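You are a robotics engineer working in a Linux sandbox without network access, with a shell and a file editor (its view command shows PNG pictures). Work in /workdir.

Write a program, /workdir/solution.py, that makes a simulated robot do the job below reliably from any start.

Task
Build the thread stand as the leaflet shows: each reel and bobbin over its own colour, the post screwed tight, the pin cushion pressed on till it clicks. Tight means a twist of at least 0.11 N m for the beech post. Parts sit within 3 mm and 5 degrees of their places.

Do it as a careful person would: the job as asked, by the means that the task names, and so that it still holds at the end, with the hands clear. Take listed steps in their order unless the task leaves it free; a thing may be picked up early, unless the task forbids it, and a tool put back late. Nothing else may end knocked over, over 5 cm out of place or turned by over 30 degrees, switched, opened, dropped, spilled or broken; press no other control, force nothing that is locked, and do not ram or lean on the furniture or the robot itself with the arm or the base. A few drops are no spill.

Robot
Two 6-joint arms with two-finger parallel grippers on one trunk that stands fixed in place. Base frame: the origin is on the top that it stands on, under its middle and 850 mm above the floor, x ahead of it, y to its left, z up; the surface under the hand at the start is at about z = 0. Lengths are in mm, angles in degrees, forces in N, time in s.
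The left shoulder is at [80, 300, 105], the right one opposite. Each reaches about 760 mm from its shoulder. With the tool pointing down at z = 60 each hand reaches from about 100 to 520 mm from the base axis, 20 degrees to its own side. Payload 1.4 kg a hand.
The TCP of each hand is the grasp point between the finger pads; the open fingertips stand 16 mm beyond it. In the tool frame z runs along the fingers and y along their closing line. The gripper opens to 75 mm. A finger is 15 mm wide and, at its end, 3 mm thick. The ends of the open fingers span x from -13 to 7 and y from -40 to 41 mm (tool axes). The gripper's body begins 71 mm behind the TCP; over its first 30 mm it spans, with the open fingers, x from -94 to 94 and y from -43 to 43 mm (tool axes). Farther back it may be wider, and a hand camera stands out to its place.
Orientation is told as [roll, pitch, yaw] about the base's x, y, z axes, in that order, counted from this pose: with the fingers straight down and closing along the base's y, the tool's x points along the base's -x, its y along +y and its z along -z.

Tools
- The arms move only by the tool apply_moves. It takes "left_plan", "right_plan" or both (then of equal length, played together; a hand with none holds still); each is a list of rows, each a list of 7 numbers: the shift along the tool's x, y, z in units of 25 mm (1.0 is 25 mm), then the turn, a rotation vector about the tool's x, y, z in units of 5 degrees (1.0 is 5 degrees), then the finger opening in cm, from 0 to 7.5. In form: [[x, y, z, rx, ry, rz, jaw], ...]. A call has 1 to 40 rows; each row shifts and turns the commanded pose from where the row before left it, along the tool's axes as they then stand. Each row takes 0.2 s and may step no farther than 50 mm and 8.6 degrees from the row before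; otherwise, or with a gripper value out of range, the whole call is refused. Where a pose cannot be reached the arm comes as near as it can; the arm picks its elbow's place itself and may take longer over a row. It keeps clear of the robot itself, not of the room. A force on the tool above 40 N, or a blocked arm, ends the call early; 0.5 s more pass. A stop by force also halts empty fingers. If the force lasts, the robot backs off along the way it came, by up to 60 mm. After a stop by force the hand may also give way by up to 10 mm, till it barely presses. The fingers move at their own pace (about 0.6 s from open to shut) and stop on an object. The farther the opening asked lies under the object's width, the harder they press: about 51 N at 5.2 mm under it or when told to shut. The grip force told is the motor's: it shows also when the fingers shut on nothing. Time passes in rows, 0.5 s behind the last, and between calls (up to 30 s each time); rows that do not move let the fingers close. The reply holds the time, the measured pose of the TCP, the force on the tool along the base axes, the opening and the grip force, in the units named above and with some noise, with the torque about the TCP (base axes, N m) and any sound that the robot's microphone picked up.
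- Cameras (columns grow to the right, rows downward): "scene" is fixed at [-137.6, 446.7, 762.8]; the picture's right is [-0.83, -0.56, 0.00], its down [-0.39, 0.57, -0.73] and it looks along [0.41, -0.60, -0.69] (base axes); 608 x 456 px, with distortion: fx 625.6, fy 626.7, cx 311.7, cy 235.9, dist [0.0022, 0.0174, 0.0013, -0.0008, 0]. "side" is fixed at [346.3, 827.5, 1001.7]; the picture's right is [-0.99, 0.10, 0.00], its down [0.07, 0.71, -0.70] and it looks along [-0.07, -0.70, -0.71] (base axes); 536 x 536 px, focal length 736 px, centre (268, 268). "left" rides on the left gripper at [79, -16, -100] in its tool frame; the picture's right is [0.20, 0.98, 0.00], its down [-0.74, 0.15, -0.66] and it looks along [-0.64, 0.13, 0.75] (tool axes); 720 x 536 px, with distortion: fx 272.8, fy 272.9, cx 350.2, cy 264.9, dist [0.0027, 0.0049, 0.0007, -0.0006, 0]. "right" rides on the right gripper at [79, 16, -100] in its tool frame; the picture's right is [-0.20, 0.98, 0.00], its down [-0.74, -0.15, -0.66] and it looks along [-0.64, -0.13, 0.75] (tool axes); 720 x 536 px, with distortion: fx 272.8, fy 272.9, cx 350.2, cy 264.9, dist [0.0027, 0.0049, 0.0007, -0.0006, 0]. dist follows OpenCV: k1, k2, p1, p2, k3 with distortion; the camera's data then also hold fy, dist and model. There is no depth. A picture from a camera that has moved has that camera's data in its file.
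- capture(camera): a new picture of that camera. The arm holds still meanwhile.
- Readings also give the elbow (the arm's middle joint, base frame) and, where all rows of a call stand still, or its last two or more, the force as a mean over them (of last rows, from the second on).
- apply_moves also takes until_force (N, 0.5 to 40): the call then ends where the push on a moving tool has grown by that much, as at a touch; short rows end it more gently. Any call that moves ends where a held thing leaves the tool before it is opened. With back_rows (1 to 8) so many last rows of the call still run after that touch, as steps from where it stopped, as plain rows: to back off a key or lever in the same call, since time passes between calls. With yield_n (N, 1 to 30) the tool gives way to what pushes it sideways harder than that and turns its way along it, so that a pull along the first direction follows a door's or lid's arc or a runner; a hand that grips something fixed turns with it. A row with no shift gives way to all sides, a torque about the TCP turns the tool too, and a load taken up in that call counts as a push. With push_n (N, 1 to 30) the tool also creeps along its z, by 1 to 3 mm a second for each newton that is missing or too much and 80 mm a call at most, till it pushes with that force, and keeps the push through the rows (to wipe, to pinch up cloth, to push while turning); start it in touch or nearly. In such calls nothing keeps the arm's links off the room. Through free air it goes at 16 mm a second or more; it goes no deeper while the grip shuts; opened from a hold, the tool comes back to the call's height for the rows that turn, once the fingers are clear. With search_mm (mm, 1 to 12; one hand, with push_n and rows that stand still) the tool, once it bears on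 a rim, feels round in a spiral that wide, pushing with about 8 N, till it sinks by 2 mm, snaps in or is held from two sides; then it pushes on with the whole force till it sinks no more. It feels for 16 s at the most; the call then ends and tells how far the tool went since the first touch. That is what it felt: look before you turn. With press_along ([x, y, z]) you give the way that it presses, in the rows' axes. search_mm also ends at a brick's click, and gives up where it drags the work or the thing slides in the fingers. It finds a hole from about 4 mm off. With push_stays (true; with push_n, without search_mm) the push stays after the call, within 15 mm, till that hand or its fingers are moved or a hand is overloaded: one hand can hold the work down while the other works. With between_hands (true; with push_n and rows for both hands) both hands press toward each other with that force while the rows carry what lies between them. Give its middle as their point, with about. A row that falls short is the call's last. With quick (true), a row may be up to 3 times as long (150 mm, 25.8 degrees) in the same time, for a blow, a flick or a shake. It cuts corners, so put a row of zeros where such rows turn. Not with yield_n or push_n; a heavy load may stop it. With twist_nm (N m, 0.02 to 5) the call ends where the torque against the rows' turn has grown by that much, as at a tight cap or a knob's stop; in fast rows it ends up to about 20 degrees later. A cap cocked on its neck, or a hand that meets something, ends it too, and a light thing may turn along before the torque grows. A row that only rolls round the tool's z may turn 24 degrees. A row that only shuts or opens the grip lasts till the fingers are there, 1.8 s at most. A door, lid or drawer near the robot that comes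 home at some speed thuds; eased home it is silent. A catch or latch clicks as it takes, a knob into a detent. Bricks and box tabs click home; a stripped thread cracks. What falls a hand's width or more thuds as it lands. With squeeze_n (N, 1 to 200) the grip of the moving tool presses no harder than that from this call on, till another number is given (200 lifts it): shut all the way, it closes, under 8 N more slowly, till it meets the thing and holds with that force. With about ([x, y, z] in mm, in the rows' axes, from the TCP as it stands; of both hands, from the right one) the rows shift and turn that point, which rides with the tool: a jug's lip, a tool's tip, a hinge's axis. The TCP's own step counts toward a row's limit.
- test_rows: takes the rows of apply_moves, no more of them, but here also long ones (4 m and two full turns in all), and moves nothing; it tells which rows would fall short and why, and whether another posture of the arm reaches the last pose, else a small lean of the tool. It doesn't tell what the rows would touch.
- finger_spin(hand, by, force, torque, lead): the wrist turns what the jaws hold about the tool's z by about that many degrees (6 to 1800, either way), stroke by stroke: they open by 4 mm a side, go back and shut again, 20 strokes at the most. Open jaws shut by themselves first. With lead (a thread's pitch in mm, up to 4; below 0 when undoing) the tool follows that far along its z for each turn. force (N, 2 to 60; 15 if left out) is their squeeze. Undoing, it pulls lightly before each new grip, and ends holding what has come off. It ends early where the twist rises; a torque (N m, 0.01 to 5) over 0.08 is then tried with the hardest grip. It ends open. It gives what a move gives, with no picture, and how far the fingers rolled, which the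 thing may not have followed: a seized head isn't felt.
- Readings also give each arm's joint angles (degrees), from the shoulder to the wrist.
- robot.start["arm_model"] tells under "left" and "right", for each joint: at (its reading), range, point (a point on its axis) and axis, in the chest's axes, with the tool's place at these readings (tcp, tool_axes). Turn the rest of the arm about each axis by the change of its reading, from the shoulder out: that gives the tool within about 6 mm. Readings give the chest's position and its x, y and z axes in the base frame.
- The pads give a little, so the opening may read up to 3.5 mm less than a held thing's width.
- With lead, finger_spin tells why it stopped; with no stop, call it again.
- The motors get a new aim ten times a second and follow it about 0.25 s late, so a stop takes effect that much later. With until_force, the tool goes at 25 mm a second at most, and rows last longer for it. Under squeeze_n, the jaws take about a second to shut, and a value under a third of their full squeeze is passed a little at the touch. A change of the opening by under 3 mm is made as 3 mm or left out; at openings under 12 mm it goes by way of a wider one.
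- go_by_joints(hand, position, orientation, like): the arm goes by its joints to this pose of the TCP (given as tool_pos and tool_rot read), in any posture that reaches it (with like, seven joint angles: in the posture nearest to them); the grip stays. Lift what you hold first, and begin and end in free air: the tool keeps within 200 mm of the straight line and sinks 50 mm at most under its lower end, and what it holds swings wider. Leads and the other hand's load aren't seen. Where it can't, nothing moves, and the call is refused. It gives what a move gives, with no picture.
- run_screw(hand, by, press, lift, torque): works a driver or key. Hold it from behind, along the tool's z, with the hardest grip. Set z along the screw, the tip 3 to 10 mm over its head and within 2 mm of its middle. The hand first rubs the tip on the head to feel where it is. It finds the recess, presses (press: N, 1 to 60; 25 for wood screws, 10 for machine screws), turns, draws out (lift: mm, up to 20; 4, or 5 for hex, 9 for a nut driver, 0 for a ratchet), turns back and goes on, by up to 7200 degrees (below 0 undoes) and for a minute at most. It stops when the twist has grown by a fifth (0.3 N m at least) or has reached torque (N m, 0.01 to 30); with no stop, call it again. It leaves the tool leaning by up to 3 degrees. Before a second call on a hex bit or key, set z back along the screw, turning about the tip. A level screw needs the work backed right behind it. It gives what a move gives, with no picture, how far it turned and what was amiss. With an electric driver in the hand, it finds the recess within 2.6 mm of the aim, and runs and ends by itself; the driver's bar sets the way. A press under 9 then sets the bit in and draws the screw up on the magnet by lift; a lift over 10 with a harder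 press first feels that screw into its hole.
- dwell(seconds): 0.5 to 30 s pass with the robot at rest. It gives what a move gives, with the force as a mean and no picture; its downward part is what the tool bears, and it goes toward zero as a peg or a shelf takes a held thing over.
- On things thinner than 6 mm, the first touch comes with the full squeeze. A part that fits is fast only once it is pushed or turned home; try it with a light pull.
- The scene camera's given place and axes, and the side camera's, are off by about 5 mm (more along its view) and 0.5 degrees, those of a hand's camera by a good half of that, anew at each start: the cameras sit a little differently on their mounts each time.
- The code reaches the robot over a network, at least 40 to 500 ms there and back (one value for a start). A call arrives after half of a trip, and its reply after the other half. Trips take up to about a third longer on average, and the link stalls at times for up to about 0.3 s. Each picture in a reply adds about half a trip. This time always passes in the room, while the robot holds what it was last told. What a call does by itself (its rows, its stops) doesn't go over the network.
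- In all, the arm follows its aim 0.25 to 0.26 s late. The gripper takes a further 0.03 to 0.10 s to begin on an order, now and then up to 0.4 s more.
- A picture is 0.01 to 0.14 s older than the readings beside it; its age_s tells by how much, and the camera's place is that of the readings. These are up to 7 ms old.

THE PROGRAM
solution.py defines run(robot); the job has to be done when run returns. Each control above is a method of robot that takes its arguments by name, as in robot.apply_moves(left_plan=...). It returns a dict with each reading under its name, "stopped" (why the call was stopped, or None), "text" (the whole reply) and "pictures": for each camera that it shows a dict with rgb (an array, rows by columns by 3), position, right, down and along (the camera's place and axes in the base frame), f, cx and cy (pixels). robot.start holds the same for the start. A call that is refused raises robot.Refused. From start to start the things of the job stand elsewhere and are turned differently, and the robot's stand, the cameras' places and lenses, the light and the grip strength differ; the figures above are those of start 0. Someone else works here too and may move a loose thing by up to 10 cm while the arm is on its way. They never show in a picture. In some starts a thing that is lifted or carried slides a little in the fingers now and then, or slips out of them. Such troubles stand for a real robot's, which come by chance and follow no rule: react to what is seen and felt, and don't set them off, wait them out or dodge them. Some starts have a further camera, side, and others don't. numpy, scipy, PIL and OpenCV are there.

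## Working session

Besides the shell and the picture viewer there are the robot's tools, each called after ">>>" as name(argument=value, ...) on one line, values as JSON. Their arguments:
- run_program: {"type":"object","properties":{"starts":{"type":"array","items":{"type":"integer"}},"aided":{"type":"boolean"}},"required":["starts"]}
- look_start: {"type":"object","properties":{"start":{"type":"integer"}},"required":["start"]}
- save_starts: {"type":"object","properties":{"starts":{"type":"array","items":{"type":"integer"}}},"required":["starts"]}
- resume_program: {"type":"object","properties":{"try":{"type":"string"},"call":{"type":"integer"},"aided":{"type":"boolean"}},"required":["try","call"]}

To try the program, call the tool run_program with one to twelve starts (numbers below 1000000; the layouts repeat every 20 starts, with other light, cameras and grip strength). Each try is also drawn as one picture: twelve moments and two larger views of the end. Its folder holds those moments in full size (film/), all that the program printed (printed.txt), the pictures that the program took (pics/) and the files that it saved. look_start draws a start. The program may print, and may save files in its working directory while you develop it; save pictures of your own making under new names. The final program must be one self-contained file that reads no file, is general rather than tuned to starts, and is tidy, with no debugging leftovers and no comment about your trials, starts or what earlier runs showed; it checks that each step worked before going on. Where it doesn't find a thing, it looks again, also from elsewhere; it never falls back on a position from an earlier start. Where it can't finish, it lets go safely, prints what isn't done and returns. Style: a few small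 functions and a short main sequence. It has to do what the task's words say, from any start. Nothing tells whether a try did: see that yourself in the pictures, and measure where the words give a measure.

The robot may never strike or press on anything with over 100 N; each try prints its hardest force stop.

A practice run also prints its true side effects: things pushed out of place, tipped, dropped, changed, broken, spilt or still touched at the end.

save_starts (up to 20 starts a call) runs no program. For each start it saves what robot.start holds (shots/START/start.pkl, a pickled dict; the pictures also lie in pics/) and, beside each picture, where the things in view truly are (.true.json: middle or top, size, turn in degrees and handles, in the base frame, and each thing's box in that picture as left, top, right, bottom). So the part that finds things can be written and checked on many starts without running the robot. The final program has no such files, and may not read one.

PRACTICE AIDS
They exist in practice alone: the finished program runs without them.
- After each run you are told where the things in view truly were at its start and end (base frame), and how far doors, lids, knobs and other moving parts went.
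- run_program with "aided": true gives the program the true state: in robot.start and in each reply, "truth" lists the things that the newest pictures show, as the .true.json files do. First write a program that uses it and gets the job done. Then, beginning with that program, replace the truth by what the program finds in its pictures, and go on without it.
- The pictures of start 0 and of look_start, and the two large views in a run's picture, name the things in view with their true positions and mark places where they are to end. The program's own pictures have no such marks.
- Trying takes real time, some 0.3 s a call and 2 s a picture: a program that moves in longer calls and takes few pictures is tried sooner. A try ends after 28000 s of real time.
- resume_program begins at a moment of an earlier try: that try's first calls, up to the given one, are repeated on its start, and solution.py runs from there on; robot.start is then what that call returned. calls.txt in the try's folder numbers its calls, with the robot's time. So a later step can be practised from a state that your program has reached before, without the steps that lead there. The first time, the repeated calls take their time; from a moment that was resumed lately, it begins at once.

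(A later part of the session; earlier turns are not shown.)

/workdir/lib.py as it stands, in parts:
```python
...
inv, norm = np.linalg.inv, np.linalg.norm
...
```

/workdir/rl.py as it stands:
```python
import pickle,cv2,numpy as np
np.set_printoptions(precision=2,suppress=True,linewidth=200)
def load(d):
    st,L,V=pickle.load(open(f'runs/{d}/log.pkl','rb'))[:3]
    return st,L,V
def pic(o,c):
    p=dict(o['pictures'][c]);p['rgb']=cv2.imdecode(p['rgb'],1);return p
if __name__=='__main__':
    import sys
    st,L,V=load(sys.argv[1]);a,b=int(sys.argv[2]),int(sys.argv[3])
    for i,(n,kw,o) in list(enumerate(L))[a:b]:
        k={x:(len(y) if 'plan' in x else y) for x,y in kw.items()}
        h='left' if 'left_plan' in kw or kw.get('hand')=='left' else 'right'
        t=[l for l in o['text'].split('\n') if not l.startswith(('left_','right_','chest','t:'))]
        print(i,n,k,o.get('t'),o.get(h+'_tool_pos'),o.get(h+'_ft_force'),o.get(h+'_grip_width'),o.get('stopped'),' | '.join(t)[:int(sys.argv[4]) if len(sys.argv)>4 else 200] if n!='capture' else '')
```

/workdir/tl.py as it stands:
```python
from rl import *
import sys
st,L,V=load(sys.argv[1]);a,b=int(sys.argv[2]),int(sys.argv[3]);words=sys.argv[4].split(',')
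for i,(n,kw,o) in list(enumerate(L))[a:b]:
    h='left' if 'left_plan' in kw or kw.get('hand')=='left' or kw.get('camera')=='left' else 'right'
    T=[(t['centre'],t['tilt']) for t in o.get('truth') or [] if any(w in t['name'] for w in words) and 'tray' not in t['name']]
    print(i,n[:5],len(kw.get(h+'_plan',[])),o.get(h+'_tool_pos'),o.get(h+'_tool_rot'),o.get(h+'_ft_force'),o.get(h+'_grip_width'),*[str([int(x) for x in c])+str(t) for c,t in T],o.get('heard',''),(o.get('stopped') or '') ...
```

View /workdir/v/m1.png

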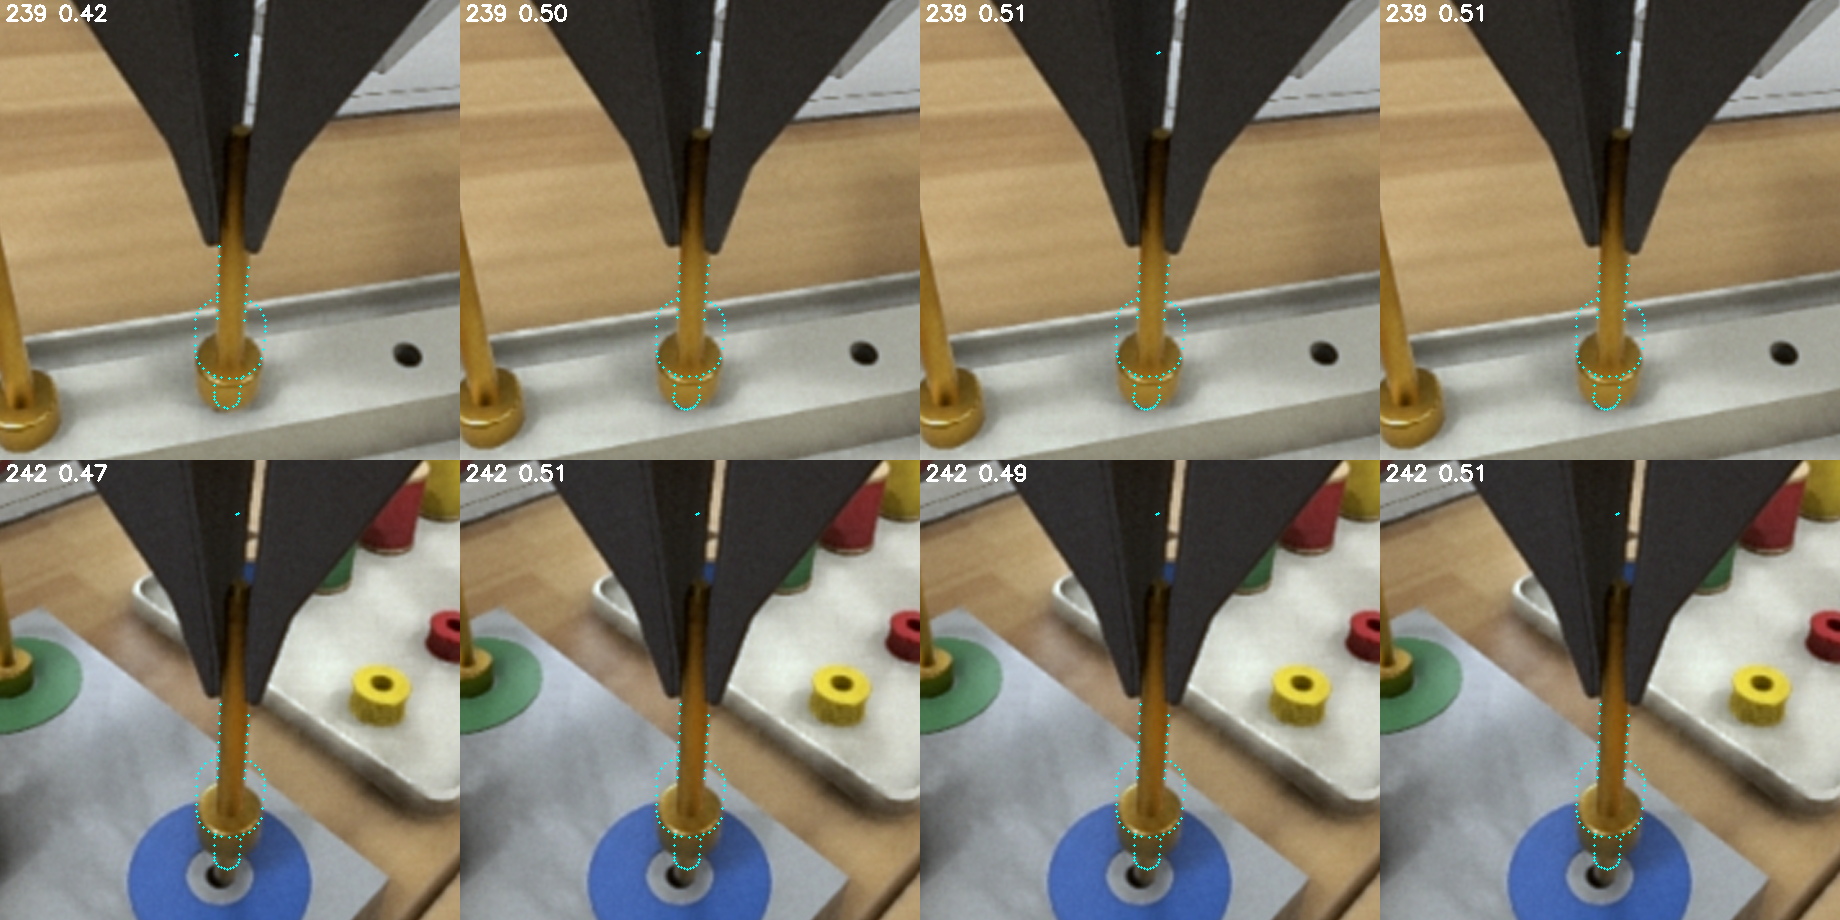

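```bash
cd /workdir; for s in 1 2 3 24 5 6 7 8 9 10 11 12; do echo "--- $s"; awk '/== .*bobbin/{p=1} /== purple/{p=0} p' runs/029_start$s/dev.txt | grep -E "lined|lowered|pressed" | sed -e 's/array//' | cut -c1-100 | awk '{printf "%s | ", $0; if ($2=="pressed") print ""}' | sed -e 's/\[(.*//' -e 's/  */ /g' | cut -c1-260; done
```

```text
--- 1
463 lined [ 0.4 -0. 8.3] lean 1.6 err (([ 0.8, 0.5, -0.5]), 4) | 464 lowered [ 0.7 0.1 -3.5] [-2.7, -1.4, 5.1] | 474 pressed None [ -1.3 -0.3 -19.6] [-1.3, -0.2, 3.1] 
501 lined [-0. -0.2 7.4] lean 0.9 err (([ 0.1, 0.8, -0.5]), 3) | 502 lowered [-0.3 -0.3 -3.1] [-3.7, -2.4, 3.4] | 514 pressed None [ -0.8 -1.1 -19.5] [0.5, 0.1, 3.7] 
538 lined [0.3 0.5 7.6] lean 1.8 err (([ 1.1, -0.1, -0.2]), 1) | 539 lowered [ 0.7 0.9 -5.1] [-1.2, -1.7, 4.9] | 549 pressed None [ 0.1 1. -21.3] [0.3, 0.8, 2.5] 
576 lined [ 0.2 -0.1 6.6] lean 1.4 err (([-0.1, 0.2, 0.1]), 3) | 577 lowered [-0.1 -0. -4.1] [-2.0, -2.7, 4.1] | 587 pressed None [ -0.9 -0.3 -19.6] [0.2, 0.3, 2.6] 
--- 2
471 lined [ 1.1 -0.1 8.6] lean 1.4 err (([ 1.8, -1.7, 2.9]), 5) | 472 lowered [1.7 0.2 2.2] [-3.6, -2.0, 6.2] | 483 pressed None [1.8 3.3 2.1] [-2.7, -0.8, 2.7] 
485 lowered [ 2.4 -0.1 6.5] [1.8, 0.4, -0.8] | 492 lined [ 0.2 -0.6 6.2] lean 2.4 err (([ 3.9, -1.7, 2.7]), 5) | 493 lowered [ 0.4 -0.7 -3.3] [-1.0, -0.2, 3.6] | 502 pressed None [ -0.1 0.3 -19.6] [-1.3, -1.1, 0.5] 
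529 lined [-0.2 0.3 6.4] lean 1.1 err (([-3. , -4.1, -1.7]), 4) | 530 lowered [-0.1 0.5 -2.1] [0.4, -0.6, 3.7] | 541 pressed None [ -1.5 0.3 -19. ] [0.2, -0.9, 1.7] 
568 lined [0.1 0.4 9. ] lean 2.2 err (([0.1, 5. , 1. ]), 2) | 569 lowered [-0.2 0.2 -3.9] [-1.3, -1.8, 5.6] | 578 pressed None [ -0.7 0.3 -18.8] [0.3, -0.9, 3.2] 
603 lined [-0.3 -0.2 7.3] lean 1.0 err (([-4.5, 0.7, -3.3]), 1) | 604 lowered [ 0.4 -0.5 -3.4] [-1.2, -1.9, 4.6] | 613 pressed None [ -0.5 0.4 -19.6] [0.1, -0.5, 2.5] 
--- 3
475 lined [0.4 0.6 6.2] lean 1.5 err (([ 2.1, 0.1, -0.4]), 2) | 476 lowered [ 0.7 0.7 -4.3] [-3.5, -1.1, 4.7] | 488 pressed None [ 0.1 0.2 -20.7] [1.1, 1.0, 3.8] 
515 lined [-0.8 0. 7.8] lean 1.1 err (([ 0.5, -0.4, -0.2]), 2) | 516 lowered [-1. 0. -4.5] [-1.5, -1.9, 2.2] | 529 pressed None [ -0.3 0.2 -20.2] [-1.0, 0.7, 3.0] 
557 lined [0.8 0.2 7.1] lean 2.1 err (([ 1.3, -0.3, -0. ]), 3) | 558 lowered [ 0.8 0.4 -6.7] [-0.6, -0.6, 3.7] | 566 pressed None [ 0.6 1.1 -20.5] [0.1, 0.0, 4.1] 
591 lined [ 0.9 -0. 7.2] lean 1.8 err (([0.9, 0. , 0. ]), 5) | 592 lowered [ 1.2 0.2 -4.4] [-1.6, -2.5, 4.0] | 603 pressed None [ 0.2 0.5 -21. ] [0.8, -0.1, 4.1] 
--- 24
404 lined [-0.2 0.6 7.4] lean 1.5 err (([-2.2, 1.4, -0.3]), 4) | 405 lowered [ 2.5 1.6 -3.5] [-2.7, -1.3, 4.8] | 419 pressed None [ -0.3 -0. -19.7] [0.3, 1.3, 4.8] 
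442 lined [-1.1 0. 7.3] lean 1.5 err (([-1.5, 1.3, -0.7]), 2) | 443 lowered [-1. 0.3 -4.4] [-2.9, -2.5, 2.2] | 453 pressed None [ -1.2 -0.9 -20.1] [0.2, 0.7, 3.9] 
476 lined [-0.2 0.4 8.1] lean 2.3 err (([-1.7, -1. , -0.5]), 6) | 477 lowered [-0.1 1. -5.7] [-1.5, -1.1, 4.3] | 487 pressed None [ -0.9 -0.4 -19. ] [1.1, -0.2, 3.6] 
510 lined [ 0.1 -0.4 7.7] lean 1.7 err (([1.6, 0.9, 0.7]), 3) | 511 lowered [-0.4 -0.5 -7.7] [-1.4, -1.8, 2.5] | 518 pressed None [ -0.2 0.2 -20.5] [-0.5, 0.4, 2.9] 
--- 5
472 lined [-0. -0.6 6.4] lean 1.3 err (([ 1.2, -0.1, -0.6]), 1) | 473 lowered [ 0.7 -0.3 -4.2] [-1.9, -1.2, 3.2] | 488 pressed None [ 0. 0.1 -20.5] [0.7, 0.6, 4.2] 
517 lined [0.6 0.4 5. ] lean 1.7 err (([ 0.6, 2.3, -0. ]), 4) | 518 lowered [ 0.5 0.5 -4.2] [-1.5, -1.1, 4.3] | 526 pressed None [ -0.8 0.1 -20.1] [-0.6, -0.7, 3.1] 
549 lined [ 0.4 -0.9 7.2] lean 2.0 err (([ 1.1, -0.7, 0.1]), 3) | 550 lowered [ 1.2 -0.1 -4.4] [-3.3, -0.8, 5.8] | 560 pressed None [ 0.7 1. -20.3] [-0.1, 0.8, 3.9] 
587 lined [-0.9 -0.1 6.5] lean 1.5 err (([0.5, 1.3, 1.2]), 4) | 588 lowered [-0.8 -0. -3.2] [-0.8, -2.3, 5.0] | 602 pressed None [ -0.1 0.4 -19.9] [0.8, -0.1, 3.5] 
--- 6
452 lined [ 0.4 -0.6 8. ] lean 1.7 err (([ 3.7, -0.6, -0.6]), 2) | 453 lowered [ 1.1 -0.3 -2.5] [-2.3, -1.8, 4.4] | 529 lined [ 0.3 -0.5 7.8] lean 1.2 err (([ 0.9, -0.7, -0.1]), 2) | 530 lowered [ 0.3 -0.5 -5.2] [-2.4, -3.6, 3.1] | 540 pressed None [ 0.5 0.4 -
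564 lined [ 0.7 -0.5 7.8] lean 1.9 err (([ 2.6, 0.2, -0.6]), 3) | 565 lowered [ 1.8 0.2 -4.8] [-1.9, -1.1, 5.2] | 576 pressed None [ 1.5 1.5 -21.2] [-0.1, 0.1, 2.1] 
599 lined [-0.6 -0.8 8. ] lean 1.3 err (([ 2.1, -0.1, 0.2]), 4) | 600 lowered [ 0.1 0.1 -2.2] [-1.3, -1.8, 4.4] | 612 pressed None [ -4.4 -5.5 -21.7] [0.1, 0.0, 4.5] 
614 lowered [-8. -9.2 8.7] [1.7, 1.7, 0.8] | 617 lined [-0.6 0. 9.9] lean 9.8 err (([-4.5, 0.1, 0.4]), 15) | 618 lowered [-0.5 0.2 -1.5] [-1.7, -2.9, 5.7] | 632 pressed None [ 8.2 11.1 -60.4] [-0.5, 0.3, 1.7] 
634 lowered [ 9.8 12.5 10.5] [1.6, 2.6, 2.2] | 637 lined [-0.7 -0.3 6.9] lean 8.0 err (([-14.4, 1.1, -0.6]), 106) | 638 lowered [ -1.2 -0.8 -10.8] [-0.4, 0.3, -0.6] | 645 pressed None [ -4.6 -5.4 -34.3] [-0.1, -0.8, -0.5] 
--- 7
472 lined [-0.3 -0.6 6.6] lean 1.3 err (([ 1. , -0.3, 0.4]), 2) | 473 lowered [ 0. -0.4 -4. ] [-2.7, -0.9, 3.4] | 481 pressed None [ -0.1 -0. -20.2] [0.5, 1.0, 2.9] 
505 lined [0.2 0.6 7.1] lean 1.5 err (([ 0.3, 0.6, -0.3]), 4) | 506 lowered [ 0.1 0.3 -3.9] [-1.1, -0.4, 3.0] | 520 pressed None [ -0.2 -0.5 -19.8] [0.5, 0.2, 4.1] 
543 lined [0.8 0.4 8.4] lean 1.6 err (([ 0.9, -0.8, 0.6]), 2) | 544 lowered [ 0.9 0.7 -4. ] [-1.7, -1.0, 5.1] | 553 pressed None [ 0.3 0.2 -20.3] [0.0, 1.2, 5.6] 
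580 lined [-0.5 0.5 6.6] lean 1.5 err (([-0.3, 0.1, 1. ]), 4) | 581 lowered [ 0.2 1.2 -4.4] [-2.2, -3.1, 4.7] | 593 pressed None [ -0.4 0.2 -19.9] [0.7, 1.0, 4.3] 
--- 8
424 lined [-0.8 -0.6 5.3] lean 0.8 err (([ 0.6, 0. , -0.7]), 3) | 425 lowered [-0.4 -0.5 -4.6] [-1.9, -1.5, 3.6] | 434 pressed None [ -0.9 -0.6 -19.9] [-0.1, -0.1, 4.6] 
458 lined [-1.2 -0.3 5.4] lean 0.8 err (([ 0.5, 1.7, -0.1]), 1) | 459 lowered [-1.5 -0.4 -4.5] [-1.7, -2.4, 1.2] | 471 pressed None [ -0.8 0.3 -21. ] [0.7, 1.3, 3.3] 
494 lined [0.3 0.6 6.5] lean 1.7 err (([ 1.5, -0.4, -0.3]), 3) | 495 lowered [ 0.5 1.2 -4.7] [-1.3, -1.8, 5.1] | 504 pressed None [ 0.1 0.5 -20.7] [-1.3, 0.0, 4.8] 
531 lined [-0.8 -0.5 7.6] lean 0.9 err (([-0.3, 0.1, 0.7]), 2) | 532 lowered [-0.5 0. -4.4] [-0.5, -2.4, 3.5] | 542 pressed None [ -0. 0.2 -20. ] [-0.5, -0.3, 2.6] 
--- 9
507 lined [-0.7 0. 7.4] lean 1.4 err (([ 1.4, -0.6, 0.7]), 4) | 508 lowered [-0.7 -0.1 -3.8] [-2.0, -1.6, 2.7] | 518 pressed None [ -0.6 -0.1 -20. ] [0.7, 0.5, 4.1] 
542 lined [0.1 0. 6.3] lean 1.2 err (([ 0.7, 0.5, -0.8]), 4) | 543 lowered [-0.1 0. -4.2] [-1.4, -2.0, 2.0] | 553 pressed None [ -0.9 -0.2 -20.4] [0.2, 0.7, 3.3] 
577 lined [0.8 0.8 7.5] lean 1.5 err (([ 1.8, 0.4, -0. ]), 2) | 578 lowered [ 1.3 1.1 -3.9] [-2.4, -2.4, 5.8] | 588 pressed None [ 0.3 0.9 -20.3] [-0.2, -1.1, 3.1] 
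613 lined [-0. 0.7 9.4] lean 1.5 err (([1.4, 0. , 0.5]), 2) | 614 lowered [-0.1 0.6 -4.7] [-0.4, -1.7, 3.5] | 622 pressed None [ 0.1 0.3 -20.7] [-0.5, 0.2, 4.1] 
--- 10
459 lined [ 0.8 -0.6 6.8] lean 1.3 err (([ 1.1, 1.1, -0.5]), 2) | 460 lowered [ 0.9 -0.7 -4.5] [-2.7, -1.4, 4.9] | 472 pressed None [ 1.3 0.4 -20.9] [0.2, 0.6, 3.3] 
501 lined [-0. -0.2 7.3] lean 0.7 err (([-0.2, 1.2, -0.1]), 1) | 502 lowered [-0. -0.1 -3.6] [-1.8, -1.8, 4.0] | 513 pressed None [ -0.2 0.3 -20.2] [-1.4, -1.1, 1.2] 
536 lined [-0. -0.8 7.5] lean 1.5 err (([ 1.3, -0.8, -0.9]), 5) | 537 lowered [ 1.7 0.7 -4.1] [-2.5, -1.6, 6.3] | 546 pressed None [ 0.5 -0.1 -20.5] [-1.2, -2.0, 3.4] 
571 lined [-0.3 -0.7 7.6] lean 1.6 err (([2.4, 0.3, 0.5]), 2) | 572 lowered [ 0.2 -0.1 -4.7] [-1.1, -0.3, 3.2] | 581 pressed None [ 0.3 0.5 -21. ] [-0.3, 0.9, 2.8] 
--- 11
469 lined [ 0.4 -0.1 7.7] lean 1.3 err (([ 1.2, -0.9, 1.2]), 4) | 470 lowered [ 0.4 -0.1 -3.5] [-1.4, 0.7, 4.7] | 480 pressed None [ -0.5 -0.2 -19.4] [-0.5, -0.7, 2.2] 
504 lined [0.7 0.1 5.8] lean 0.8 err (([-1.5, -2.2, -0.1]), 4) | 505 lowered [ 0.8 -0.2 -2.7] [-1.1, -1.5, 3.2] | 515 pressed None [ -1.1 -0.9 -19.1] [-0.7, -0.9, 3.2] 
541 lined [-0.1 0.3 7. ] lean 2.0 err (([ 1. , 2.4, -0.2]), 3) | 542 lowered [ 0.5 0.6 -3.5] [-1.8, -1.1, 5.5] | 552 pressed None [ -0.3 0.4 -19.9] [-1.5, -0.9, 2.2] 
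579 lined [-0.1 0.6 7.4] lean 1.5 err (([-0.9, 0.4, -1.9]), 2) | 580 lowered [-0.3 0.6 -3.9] [-0.8, -1.7, 4.3] | 592 pressed None [ -0.2 0.5 -20.2] [-0.7, -0.8, 2.0] 
--- 12
1102 lined [-0.5 -0.1 4.4] lean 0.9 err (([ 2.3, -0.8, 0.7]), 1) | 1103 lowered [-0.5 -0.1 -4.2] [-2.6, -1.0, 4.3] | 1113 pressed None [ -0.3 -0.1 -20.1] [0.7, -0.2, 4.4] 
1137 lined [-1.1 0.1 5.7] lean 0.7 err (([-0.9, -1.7, 0.2]), 3) | 1138 lowered [-1. 0.2 -4.2] [-2.6, -3.0, 2.5] | 1151 pressed None [ -1.5 -0.1 -20.2] [-1.0, -0.7, 1.4] 
1173 lined [ 0.2 -0.7 7.1] lean 1.4 err (([ 0.7, 2.2, -0.9]), 3) | 1174 lowered [ 0.9 0. -4.1] [-2.4, -1.9, 4.7] | 1185 pressed None [ 0.3 0.5 -20.1] [0.7, 0.0, 3.4] 
1210 lined [ 0.6 -0.8 5.6] lean 1.2 err (([-1.9, -0.6, -1.1]), 4) | 1211 lowered [ 0.8 -0.5 -3.3] [-2.7, -2.8, 3.5] | 1221 pressed None [ -0.4 -0. -19.9] [-1.4, -0.2, 1.6] 
```

```bash
cd /workdir; python3 tl.py 029_start6 440 475 "green machine,green cotton" | cut -c1-250;  python3 tl.py 029_start5 440 480 "green machine,green cotton" | cut -c1-250
```

```text
440 apply 2 [262.9, -302.2, 22.8] [0.4, -12.7, -4.5] [-0.8, 0.6, 0.6] 19.6 [355, -113, 57]0 [265, -301, 10]0  
441 apply 4 [261.6, -302.6, 46.5] [0.4, -12.5, -4.6] [0.0, -0.7, -2.1] 19.6 [355, -113, 57]0 [264, -301, 33]0  
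442 captu 0 None None None None [355, -113, 57]0 [263, -301, 33]0  
443 apply 3 [261.2, -302.5, 90.9] [0.4, -12.8, -4.6] [-1.3, 0.5, -1.5] 19.6 [355, -113, 57]0 [264, -301, 78]0  
444 apply 11 [341.5, -110.1, 138.4] [1.1, -14.3, 29.1] [-2.8, -2.6, -2.5] 19.6 [355, -113, 57]0 [347, -112, 125]1  
445 captu 0 None None None None [355, -113, 57]0 [347, -112, 125]1  
446 go_by 0 [341.5, -110.5, 138.8] [1.1, -14.2, 29.1] [0.2, -0.1, 0.6] 19.6 [355, -113, 57]0 [347, -112, 126]1  
447 apply 3 [348.0, -115.8, 126.8] [0.9, -14.8, 28.9] [1.1, 0.6, 1.4] 19.6 [355, -113, 57]0 [353, -116, 114]2  
448 apply 2 [347.5, -113.4, 126.9] [0.9, -14.9, 29.3] [1.3, -0.2, 0.3] 19.6 [355, -113, 57]0 [353, -115, 114]2  
449 apply 2 [345.9, -111.5, 127.0] [0.9, -14.9, 29.7] [0.0, -0.2, 0.3] 19.6 [355, -113, 57]0 [352, -113, 114]2  
450 apply 2 [347.7, -114.4, 126.7] [0.9, -14.9, 29.2] [-0.3, 1.1, 0.8] 19.6 [355, -113, 57]0 [352, -114, 114]2  
451 go_by 0 [347.8, -114.5, 126.8] [0.9, -14.9, 29.1] [0.3, 1.0, 0.2] 19.6 [355, -113, 57]0 [353, -115, 114]2  
452 captu 0 None None None None [355, -113, 57]0 [353, -115, 114]2  
453 apply 6 [348.6, -113.3, 116.3] [0.8, -13.1, 29.2] [-2.3, -1.8, 4.4] 19.6 [355, -112, 57]1 [353, -114, 104]0  
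454 apply 2 [347.1, -111.9, 116.8] [1.0, -14.1, 28.9] [0.7, 0.8, 7.7] 19.6 [355, -112, 57]1 [353, -114, 104]1  
455 apply 2 [346.3, -112.1, 115.6] [1.0, -13.8, 29.2] [-0.1, -0.9, 11.0] 19.6 [355, -112, 57]1 [353, -114, 104]1  
456 apply 2 [346.6, -111.8, 115.4] [1.0, -13.9, 29.3] [-0.8, -0.9, 12.0] 19.6 [355, -112, 57]1 [353, -114, 104]1  
457 apply 2 [347.6, -111.2, 114.9] [1.1, -14.1, 29.2] [0.5, -0.3, 18.7] 19.6 [355, -112, 57]2 [354, -113, 104]2  
458 apply 2 [346.9, -112.0, 114.1] [1.1, -13.9, 29.2] [-0.2, 0.4, 21.4] 19.6 [355, -112, 57]1 [353, -113, 104]2  
459 apply 2 [346.6, -113.0, 111.8] [1.1, -13.6, 29.1] [-0.8, 0.5, 23.2] 19.6 [355, -112, 57]1 [353, -113, 104]2  
460 apply 2 [351.3, -110.0, 110.8] [1.2, -14.9, 29.0] [0.0, -0.9, 23.9] 19.6 [358, -110, 57]6 [358, -109, 104]3  
461 apply 2 [350.5, -108.8, 110.0] [1.4, -14.8, 29.2] [-0.6, 0.5, 23.8] 19.6 [358, -109, 57]7 [359, -108, 104]4  
462 apply 2 [350.5, -109.7, 108.0] [1.4, -14.4, 29.0] [-1.5, 0.9, 26.0] 19.6 [358, -109, 57]7 [358, -108, 104]4  
463 apply 2 [350.8, -109.2, 107.9] [1.4, -14.5, 29.1] [0.3, -0.3, 27.2] 19.6 [358, -109, 57]7 [358, -108, 104]4  
464 apply 2 [350.6, -109.3, 107.3] [1.5, -14.5, 29.1] [0.4, 0.1, 32.7] 19.6 [358, -109, 57]7 [359, -107, 104]4  
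465 apply 2 [342.3, -116.7, 95.1] [0.7, -11.3, 29.2] [-0.5, 0.3, 6.7] 19.2 [350, -116, 58]9 [347, -118, 85]9  stopped in row 2 (right hand):
466 go_by 0 [342.5, -116.2, 95.7] [0.8, -11.5, 29.2] [0.3, 0.4, 3.2] 19.2 [350, -116, 58]8 [347, -117, 85]9  
467 go_by 0 [273.9, 404.8, 196.7] [-0.6, -14.3, 28.1] [-1.3, -0.2, -1.1] 21.5 [351, -116, 58]8 [347, -117, 85]9  
468 apply 2 [342.7, -116.3, 96.0] [0.8, -11.5, 29.2] [0.9, 0.0, 1.2] 36.3 [354, -113, 57]0 [353, -113, 85]2  
469 apply 4 [341.7, -116.5, 123.4] [0.7, -11.1, 29.3] [-1.6, -1.0, -1.9] 36.3 [354, -113, 57]0 [353, -113, 85]2  
470 apply 4 [342.3, -116.9, 166.5] [0.7, -11.5, 29.3] [-2.6, -1.4, -1.1] 36.3 [354, -113, 57]0 [353, -113, 85]2  
471 apply 13 [308.3, -350.9, 183.5] [0.2, -12.4, -15.4] [2.2, -0.5, 1.5] 75.1 [354, -113, 57]0 [353, -113, 85]2  
472 captu 0 None None None None [354, -113, 57]0 [353, -113, 85]2  
473 apply 10 [352.1, -270.8, 179.2] [0.7, -15.8, 26.7] [-1.5, -1.0, -1.4] 75.1 [354, -113, 57]0 [353, -113, 85]2  
474 captu 0 None None None None [354, -113, 57]0 [353, -113, 85]2  
440 go_by 0 [245.6, -25.8, 147.3] [3.3, -31.1, 41.4] [0.5, 0.0, 0.2] 29.9 [351, -118, 57]0 [265, -300, 10]0  
441 captu 0 None None None None [351, -118, 57]0 [265, -300, 10]0  
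442 apply 2 [242.6, -23.6, 147.2] [3.3, -31.1, 42.0] [0.9, 0.0, 0.2] 29.9 [351, -118, 57]0 [265, -300, 10]0  
443 apply 2 [245.4, -25.7, 147.2] [3.3, -31.0, 41.4] [-0.1, -0.3, -1.0] 29.9 [351, -118, 57]0 [265, -300, 10]0  
444 go_by 0 [245.1, -25.5, 147.2] [3.3, -31.0, 41.4] [-0.6, -0.3, -0.2] 29.9 [351, -118, 57]0 [265, -300, 10]0  
445 captu 0 None None None None [351, -118, 57]0 [265, -300, 10]0  
446 apply 6 [245.8, -23.9, 128.8] [2.4, -27.8, 42.0] [-0.8, -1.8, -1.1] 29.9 [351, -118, 57]0 [265, -300, 10]0  
447 captu 0 None None None None [351, -118, 57]0 [265, -300, 10]0  
448 go_by 0 [245.6, -23.8, 129.0] [2.4, -27.8, 42.0] [-0.3, -0.2, -0.2] 29.9 [351, -118, 57]0 [265, -300, 10]0  
449 apply 5 [244.9, -24.3, 84.8] [3.4, -30.6, 42.2] [0.5, 2.4, 1.2] 29.9 [351, -118, 57]0 [265, -300, 10]0  
450 apply 4 [244.8, -23.7, 77.9] [3.1, -29.5, 42.5] [-0.2, -1.0, 3.2] 29.9 [351, -118, 57]0 [265, -300, 10]0  
451 apply 2 [244.6, -23.4, 78.4] [3.0, -29.6, 42.5] [0.4, 0.1, 1.3] 46.9 [351, -118, 57]0 [265, -300, 10]0  
452 apply 4 [245.2, -24.4, 108.8] [3.0, -29.5, 42.5] [-0.9, 0.0, -1.8] 46.9 [351, -118, 57]0 [265, -300, 10]0  
453 captu 0 None None None None [351, -118, 57]0 [265, -300, 10]0  
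454 apply 6 [245.2, -25.9, 183.2] [3.0, -29.6, 42.6] [-1.2, -2.9, -2.4] 46.9 [351, -118, 57]0 [265, -300, 10]0  
455 apply 23 [263.3, -302.7, 74.5] [1.1, -13.1, -1.9] [0.8, 0.3, 0.2] 35.9 [351, -118, 57]0 [265, -300, 10]0  
456 captu 0 None None None None [351, -118, 57]0 [265, -300, 10]0  
457 go_by 0 [263.8, -302.8, 74.5] [1.1, -13.3, -1.9] [-0.1, -0.9, -0.6] 35.9 [351, -118, 57]0 [265, -300, 10]0  
458 apply 5 [263.9, -298.8, 31.2] [1.2, -15.4, -1.1] [-0.6, -1.0, 1.2] 35.9 [351, -118, 57]0 [265, -300, 10]0  
459 captu 0 None None None None [351, -118, 57]0 [265, -300, 10]0  
460 apply 2 [266.0, -301.8, 31.4] [1.2, -15.9, -2.0] [0.3, 0.7, 1.1] 35.9 [351, -118, 57]0 [265, -300, 10]0  
461 go_by 0 [266.0, -301.7, 31.4] [1.2, -15.9, -1.9] [-0.1, -0.2, -0.5] 35.9 [351, -118, 57]0 [265, -300, 10]0  
462 apply 4 [263.0, -301.6, 24.5] [1.1, -13.8, -1.9] [0.0, 0.6, 0.9] 35.9 [351, -118, 57]0 [265, -300, 10]0  
463 apply 2 [262.8, -301.5, 24.2] [1.1, -13.7, -1.8] [-0.9, 0.8, 0.8] 19.8 [351, -118, 57]0 [265, -301, 10]0  
464 apply 4 [260.9, -300.9, 48.9] [1.1, -13.5, -1.7] [0.1, -0.3, -1.2] 19.8 [351, -118, 57]0 [263, -301, 34]0  
465 captu 0 None None None None [351, -118, 57]0 [262, -301, 34]0  
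466 apply 3 [261.3, -301.2, 90.3] [1.1, -13.9, -1.8] [-0.6, 0.5, -1.4] 19.8 [351, -118, 57]0 [263, -301, 76]0  
467 apply 11 [342.9, -117.0, 136.5] [2.3, -15.0, 31.7] [-2.7, -1.6, -2.0] 19.8 [351, -118, 57]0 [346, -119, 121]1  
468 captu 0 None None None None [351, -118, 57]0 [346, -119, 122]1  
469 go_by 0 [343.2, -117.3, 137.4] [2.2, -15.0, 31.7] [0.5, -0.1, 1.2] 19.8 [351, -118, 57]0 [346, -119, 122]1  
470 apply 2 [347.1, -119.5, 126.5] [1.7, -15.4, 31.0] [2.0, 1.4, 0.4] 19.8 [351, -118, 57]0 [349, -120, 111]1  
471 go_by 0 [347.1, -118.9, 126.1] [1.8, -15.5, 31.1] [0.3, -0.7, -0.4] 19.8 [351, -118, 57]0 [350, -120, 111]1  
472 captu 0 None None None None [351, -118, 57]0 [350, -120, 111]1  
473 apply 6 [348.0, -117.9, 115.3] [1.8, -13.7, 31.2] [-1.9, -1.2, 3.2] 19.8 [351, -118, 57]0 [350, -119, 101]0  
474 apply 2 [346.8, -116.4, 115.5] [2.0, -14.8, 31.3] [2.6, 1.8, 7.2] 19.8 [351, -118, 57]0 [350, -119, 101]1  
475 apply 2 [346.5, -116.6, 113.8] [1.8, -14.6, 31.4] [0.1, -0.5, 11.4] 19.8 [349, -119, 57]0 [350, -119, 100]1  
476 apply 2 [346.3, -116.5, 112.4] [1.8, -14.5, 31.5] [0.0, -0.6, 10.3] 19.8 [349, -119, 57]0 [350, -119, 99]1  
477 apply 2 [347.0, -117.6, 111.2] [1.8, -14.5, 31.2] [-0.6, 0.0, 11.0] 19.8 [349, -119, 57]0 [350, -119, 97]1  
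478 apply 2 [347.1, -117.9, 109.3] [1.8, -14.5, 31.2] [0.0, 1.3, 10.5] 19.8 [349, -119, 57]0 [350, -119, 96]1  
479 apply 2 [347.2, -118.4, 107.2] [1.8, -14.5, 31.2] [-0.3, 0.0, 10.8] 19.8 [349, -119, 57]0 [350, -119, 93]1  
```

```bash
cd /workdir; cat rl.py; cat > t15.py <<'E'
from rl import *
import sys,re
for d in sys.argv[1:]:
    st,L,V=load(d)
    notes=[l.split() for l in open(f'runs/{d}/dev.txt')]
    cur=None
    for w in notes:
        if w[1]=='==': cur=w[2:4];h='left' if 'left' in w else 'right'
        if cur and cur[1]=='bobbin':
            if w[1]=='lowered': a=int(w[0])
            if w[1]=='pressed':
                out=[]
                for n,kw,o in L[a:int(w[0])+1]:
                    if n=='capture': continue
                    z=[t['centre'][2] for t in o['truth'] if cur[0]+' machine' in t['name']]
                    out.append(f"{z[0]:.0f}:{o[h+'_ft_force'][2]:.0f}")
                print(d[4:],cur[0][:3],' '.join(out))
E
python3 t15.py 029_start{1,2,3,24,5,6,7,8,9,10,11,12}
```

```text
import pickle,cv2,numpy as np
np.set_printoptions(precision=2,suppress=True,linewidth=200)
def load(d):
    st,L,V=pickle.load(open(f'runs/{d}/log.pkl','rb'))[:3]
    return st,L,V
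def pic(o,c):
    p=dict(o['pictures'][c]);p['rgb']=cv2.imdecode(p['rgb'],1);return p
if __name__=='__main__':
    import sys
    st,L,V=load(sys.argv[1]);a,b=int(sys.argv[2]),int(sys.argv[3])
    for i,(n,kw,o) in list(enumerate(L))[a:b]:
        k={x:(len(y) if 'plan' in x else y) for x,y in kw.items()}
        h='left' if 'left_plan' in kw or kw.get('hand')=='left' else 'right'
        t=[l for l in o['text'].split('\n') if not l.startswith(('left_','right_','chest','t:'))]
        print(i,n,k,o.get('t'),o.get(h+'_tool_pos'),o.get(h+'_ft_force'),o.get(h+'_grip_width'),o.get('stopped'),' | '.join(t)[:int(sys.argv[4]) if len(sys.argv)>4 else 200] if n!='capture' else '')
start1 gre 101:5 100:7 96:9 93:8 87:8 84:11 84:14 84:18 84:20 84:20 84:3
start1 yel 101:3 101:7 99:8 96:9 91:9 88:9 86:9 84:12 84:12 84:17 84:21 84:21 84:4
start1 blu 100:5 100:7 100:9 95:8 90:8 85:8 84:11 84:13 84:16 84:19 84:2
start1 red 100:4 97:5 94:6 92:6 88:8 85:6 84:10 84:11 84:15 84:19 84:3
start2 gre 104:6 104:7 104:12 104:17 104:22 104:24 104:22 104:26 104:25 104:33 104:38 104:3
start2 gre 101:4 101:7 96:9 93:9 89:10 85:11 85:13 84:19 84:23 84:0
start2 yel 101:4 99:5 97:8 96:7 94:8 94:7 89:8 85:9 85:10 84:18 84:22 85:2
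start2 blu 99:6 96:5 93:8 90:6 87:7 84:9 84:12 84:15 84:19 84:3
start2 red 100:5 96:4 93:7 89:6 86:6 84:7 84:11 84:12 84:18 84:2
start3 gre 101:5 101:7 100:10 97:10 94:11 92:10 89:10 86:11 84:12 84:14 84:18 84:23 84:4
start3 yel 101:2 98:6 97:7 94:7 92:7 91:7 89:7 88:8 87:7 86:8 85:13 84:13 84:18 84:3
start3 blu 98:4 95:6 91:6 87:5 84:8 84:11 84:15 84:18 84:4
start3 red 101:4 101:7 98:10 94:10 91:10 87:10 85:13 84:13 84:16 84:20 84:20 84:4
start24 gre 101:5 100:8 100:11 99:11 98:10 97:10 96:12 95:11 87:10 84:15 84:18 84:20 84:22 84:20 84:5
start24 yel 101:2 98:5 97:8 96:7 89:8 85:8 84:14 84:16 84:16 84:20 84:4
start24 blu 98:4 96:7 93:8 91:8 88:7 85:7 85:9 85:12 85:14 84:19 84:4
start24 red 97:2 92:5 88:4 84:8 84:12 84:15 84:18 84:3
start5 gre 101:3 101:7 100:11 99:10 97:11 96:10 93:11 91:11 90:10 88:11 87:10 84:12 84:12 84:16 84:21 84:4
start5 yel 101:4 96:7 91:5 86:6 84:9 84:10 84:15 84:14 84:3
start5 blu 100:6 100:8 96:11 93:10 90:9 85:11 84:13 84:14 84:19 84:21 84:4
start5 red 101:5 101:7 99:10 97:10 94:10 92:11 90:11 88:10 86:10 84:13 84:15 84:19 84:20 84:19 84:4
start6 yel 101:3 96:5 92:6 88:6 85:7 84:8 84:11 84:12 84:16 84:16 84:4
start6 blu 101:5 100:9 98:11 95:10 92:11 88:12 85:10 84:12 84:16 84:21 84:15 84:2
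start6 red 104:4 104:6 104:12 104:14 104:15 104:16 103:18 84:12 84:17 84:21 84:25 84:19 84:4
start6 red 101:6 102:3 101:11 101:16 101:20 101:22 101:24 101:26 101:29 100:33 57:14 39:10 38:6 37:9 37:2
start6 red 85:-1 70:-1 62:1 62:-1 62:0 60:1 60:1 60:-0
start7 gre 101:3 99:6 93:8 86:8 84:13 84:11 84:13 84:19 84:3
start7 yel 101:3 101:8 100:8 97:11 96:10 94:10 92:10 89:10 86:11 85:14 85:13 85:15 84:18 84:18 84:4
start7 blu 100:5 100:7 97:9 92:10 88:11 84:10 84:14 84:17 84:21 84:6
start7 red 100:5 96:6 95:7 93:6 91:6 89:6 87:6 85:7 85:9 84:14 84:13 84:17 84:4
start8 gre 101:4 100:7 94:7 89:8 84:10 84:13 84:17 84:21 84:17 84:5
start8 yel 101:1 100:7 99:7 96:8 93:9 89:9 84:9 84:12 84:15 84:14 84:18 84:16 84:3
start8 blu 100:5 100:8 96:9 91:9 87:9 84:10 84:13 84:18 84:20 84:5
start8 red 100:4 97:5 96:6 88:8 84:9 84:12 84:12 84:17 84:20 84:20 84:3
start9 gre 101:3 101:8 96:10 91:10 86:10 84:13 84:14 84:18 84:21 84:21 84:4
start9 yel 101:2 101:6 97:8 94:9 90:9 88:10 84:11 84:15 84:18 84:19 84:3
start9 blu 101:6 100:8 97:10 94:10 90:10 86:11 84:14 84:15 84:18 84:21 84:3
start9 red 101:4 100:7 95:8 89:8 84:9 84:15 84:18 84:21 84:4
start10 gre 101:5 99:7 97:8 96:9 93:8 92:9 92:8 86:8 84:10 84:12 84:17 84:20 84:3
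start10 yel 101:4 99:7 99:4 98:8 94:9 90:9 86:9 84:10 84:12 84:18 84:21 84:1
start10 blu 100:6 100:8 94:9 90:8 85:11 84:17 84:19 84:22 84:21 84:3
start10 red 101:3 99:7 99:7 92:8 86:8 84:12 84:15 84:19 84:20 84:3
start11 gre 101:5 97:6 95:6 93:6 92:6 88:7 85:7 85:9 84:15 84:18 84:2
start11 yel 101:3 101:6 98:11 95:11 90:10 86:10 85:13 85:14 85:18 84:22 85:3
start11 blu 101:6 100:9 97:10 93:10 90:10 85:9 84:14 84:14 84:18 84:22 84:2
start11 red 101:4 101:8 99:10 96:11 95:11 93:11 88:11 86:10 84:13 84:14 84:18 84:18 84:2
start12 gre 101:4 99:7 97:8 96:7 96:8 88:8 84:12 84:14 84:18 84:21 84:4
start12 yel 101:2 101:7 100:10 98:10 97:10 95:10 91:10 86:10 84:13 84:13 84:18 84:21 84:20 84:1
start12 blu 100:5 99:6 99:9 98:9 97:8 91:8 86:8 84:13 84:14 84:19 84:21 84:3
start12 red 101:4 100:7 97:9 93:9 89:10 85:12 84:16 84:19 84:17 84:20 84:2
```

```bash
cd /workdir; ls runs | tr '\n' ' '; cat > t16.py <<'E'
from rl import *
import sys,re
for d in sys.argv[1:]:
    try: st,L,V=load(d)
    except Exception as e: continue
    prev={};n_hold=0
    for i,(n,kw,o) in enumerate(L):
        if n!='apply_moves' or not o.get('truth'): continue
        h='left' if 'left_plan' in kw else 'right'
        shut=kw[h+'_plan'][-1][6]==0
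        if not shut: prev.pop(h,None);continue
        p=np.array(o[h+'_tool_pos'])
        c=[t for t in o['truth'] if 'tray' not in t['name'] and 'foot' not in t['name'] and 'leaf' not in t['name']]
        if h not in prev:
            t=min(c,key=lambda t:np.linalg.norm((np.array(t['centre'])-p)[:2]));prev[h]=(t['name'],np.array(t['centre'])-p,t['tilt'],i,p);n_hold+=1;continue
        name,rel,tilt,i0,p0=prev[h]
        c=[t for t in c if t['name']==name]
        if not c: continue
        t=min(c,key=lambda t:np.linalg.norm(np.array(t['centre'])-p-rel));r=np.array(t['centre'])-p
        if (r[2]-rel[2]<-3.5 and o[h+'_ft_force'][2]<6 and p[2]>p0[2]-25) or abs(t['tilt']-tilt)>6 or o.get('stopped'): print(d,i,'after grip +',i-i0,name,'dz',round(r[2]-rel[2],1),'tool dz',round(p[2]-p0[2]),'tilt',tilt,t['tilt'],'w',o[h+'_grip_width'],(o.get('stopped') or '')[:70])
        prev[h]=(name,r,t['tilt'],i0,p)
    print(d,'holds',n_hold)
E
python3 t16.py $(ls runs | grep -E '^02[3-9]') 2>&1 | cut -c1-200
```

```text
002_start0 003_start0 003_start10 003_start17 004_start17 005_start17 006_start17 007_start17 008_start17 009_start17 010_start17 011_start17 012_start17 013_start17 014_start17 015_start17 016_start17 017_start17 018_start17 019_start17 020_start17 021_start17 022_start17 023_start0 023_start21 023_start30 023_start4 024_start21 024_start30 025_start21 026_start21 027_start21 027_start30 028_start0 028_start21 028_start30 028_start4 029_start1 029_start10 029_start11 029_start12 029_start2 029_start24 029_start3 029_start5 029_start6 029_start7 029_start8 029_start9 023_start0 140 after grip + 1 brass spindle dz -11.0 tool dz 29 tilt 0 3 w 4.7 
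023_start0 holds 6
023_start21 336 after grip + 4 yellow cotton reel dz -4.9 tool dz 55 tilt 3 3 w 29.7 
023_start21 holds 10
023_start30 244 after grip + 3 brass spindle dz 0.2 tool dz 107 tilt 0 15 w 4.8 
023_start30 245 after grip + 4 brass spindle dz 2.2 tool dz -102 tilt 15 1 w 4.8 
023_start30 holds 9
023_start4 holds 0
024_start21 52 after grip + 4 brass spindle dz -4.6 tool dz -2 tilt 1 0 w 4.8 
024_start21 holds 5
024_start30 holds 2
025_start21 holds 1
026_start21 holds 1
027_start21 332 after grip + 4 yellow cotton reel dz -4.7 tool dz 54 tilt 1 0 w 29.7 
027_start21 492 after grip + 4 yellow machine bobbin dz -4.0 tool dz -10 tilt 0 0 w 18.8 
027_start21 holds 13
027_start30 195 after grip + 139 beech post dz 0.5 tool dz 64 tilt 5 12 w 25.2 
027_start30 207 after grip + 151 beech post dz -0.6 tool dz -69 tilt 12 5 w 25.4 
027_start30 404 after grip + 3 brass spindle dz 1.5 tool dz 98 tilt 0 12 w 5.0 
027_start30 405 after grip + 4 brass spindle dz 0.4 tool dz -91 tilt 12 1 w 5.0 
027_start30 holds 13
028_start0 holds 6
028_start21 holds 6
028_start30 holds 6
028_start4 holds 1
029_start1 334 after grip + 4 yellow cotton reel dz -5.5 tool dz 52 tilt 4 0 w 29.8 
029_start1 holds 14
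029_start10 197 after grip + 3 brass spindle dz 1.2 tool dz 101 tilt 0 13 w 4.5 
029_start10 198 after grip + 4 brass spindle dz 0.0 tool dz -95 tilt 13 1 w 4.5 
029_start10 290 after grip + 1 green cotton reel dz -29.9 tool dz 30 tilt 1 0 w 0.0 stopped in row 4 (right hand): the held thing left the tool; the comma
029_start10 433 after grip + 17 red cotton reel dz 0.0 tool dz -44 tilt 2 9 w 27.9 
029_start10 holds 15
029_start11 305 after grip + 3 brass spindle dz -5.7 tool dz 21 tilt 1 1 w 5.0 
029_start11 373 after grip + 4 yellow cotton reel dz -6.5 tool dz 42 tilt 0 1 w 29.8 
029_start11 611 after grip + 3 purple pin cushion dz 4.0 tool dz 115 tilt 1 12 w 45.3 
029_start11 612 after grip + 4 purple pin cushion dz 0.1 tool dz 11 tilt 12 0 w 45.3 
029_start11 holds 14
029_start12 238 after grip + 1 brass spindle dz -18.7 tool dz 22 tilt 0 0 w 4.5 
029_start12 900 after grip + 663 brass spindle dz -5.8 tool dz 1 tilt 7 6 w 4.5 
029_start12 holds 14
029_start2 356 after grip + 4 yellow cotton reel dz -3.9 tool dz 32 tilt 1 1 w 29.9 
029_start2 485 after grip + 24 green machine bobbin dz -4.2 tool dz 11 tilt 5 6 w 19.6 
029_start2 632 after grip + 3 purple pin cushion dz 4.9 tool dz 111 tilt 1 12 w 45.2 
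029_start2 633 after grip + 4 purple pin cushion dz 0.1 tool dz 11 tilt 12 1 w 45.2 
029_start2 holds 14
029_start24 57 after grip + 3 beech post dz -3.3 tool dz 73 tilt 0 7 w 25.9 
029_start24 58 after grip + 4 beech post dz 4.4 tool dz -47 tilt 7 0 w 25.9 
029_start24 244 after grip + 1 brass spindle dz -14.9 tool dz 27 tilt 0 1 w 4.9 
029_start24 holds 14
029_start3 620 after grip + 3 purple pin cushion dz -2.2 tool dz 104 tilt 0 7 w 45.6 
029_start3 621 after grip + 4 purple pin cushion dz 6.3 tool dz 21 tilt 7 0 w 45.6 
029_start3 holds 14
029_start5 holds 14
029_start6 62 after grip + 1 beech post dz -11.5 tool dz 24 tilt 1 1 w 25.2 
029_start6 465 after grip + 25 green machine bobbin dz -6.8 tool dz -12 tilt 4 9 w 19.2 stopped in row 2 (right hand): the force on the tool passed its limit 
029_start6 628 after grip + 38 red machine bobbin dz -5.3 tool dz -38 tilt 10 64 w 19.2 
029_start6 629 after grip + 39 red machine bobbin dz -5.3 tool dz -13 tilt 64 91 w 18.1 
029_start6 630 after grip + 40 red machine bobbin dz 0.1 tool dz -1 tilt 91 100 w 18.1 
029_start6 634 after grip + 44 red machine bobbin dz -0.4 tool dz 71 tilt 98 110 w 18.1 
029_start6 639 after grip + 49 red machine bobbin dz 0.0 tool dz -15 tilt 103 95 w 18.1 
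029_start6 holds 14
029_start7 612 after grip + 4 purple pin cushion dz 4.7 tool dz 20 tilt 7 0 w 45.5 
029_start7 holds 14
029_start8 560 after grip + 3 purple pin cushion dz -8.1 tool dz 118 tilt 0 13 w 45.4 
029_start8 561 after grip + 4 purple pin cushion dz 10.5 tool dz 2 tilt 13 0 w 45.4 
029_start8 holds 14
029_start9 holds 14
```

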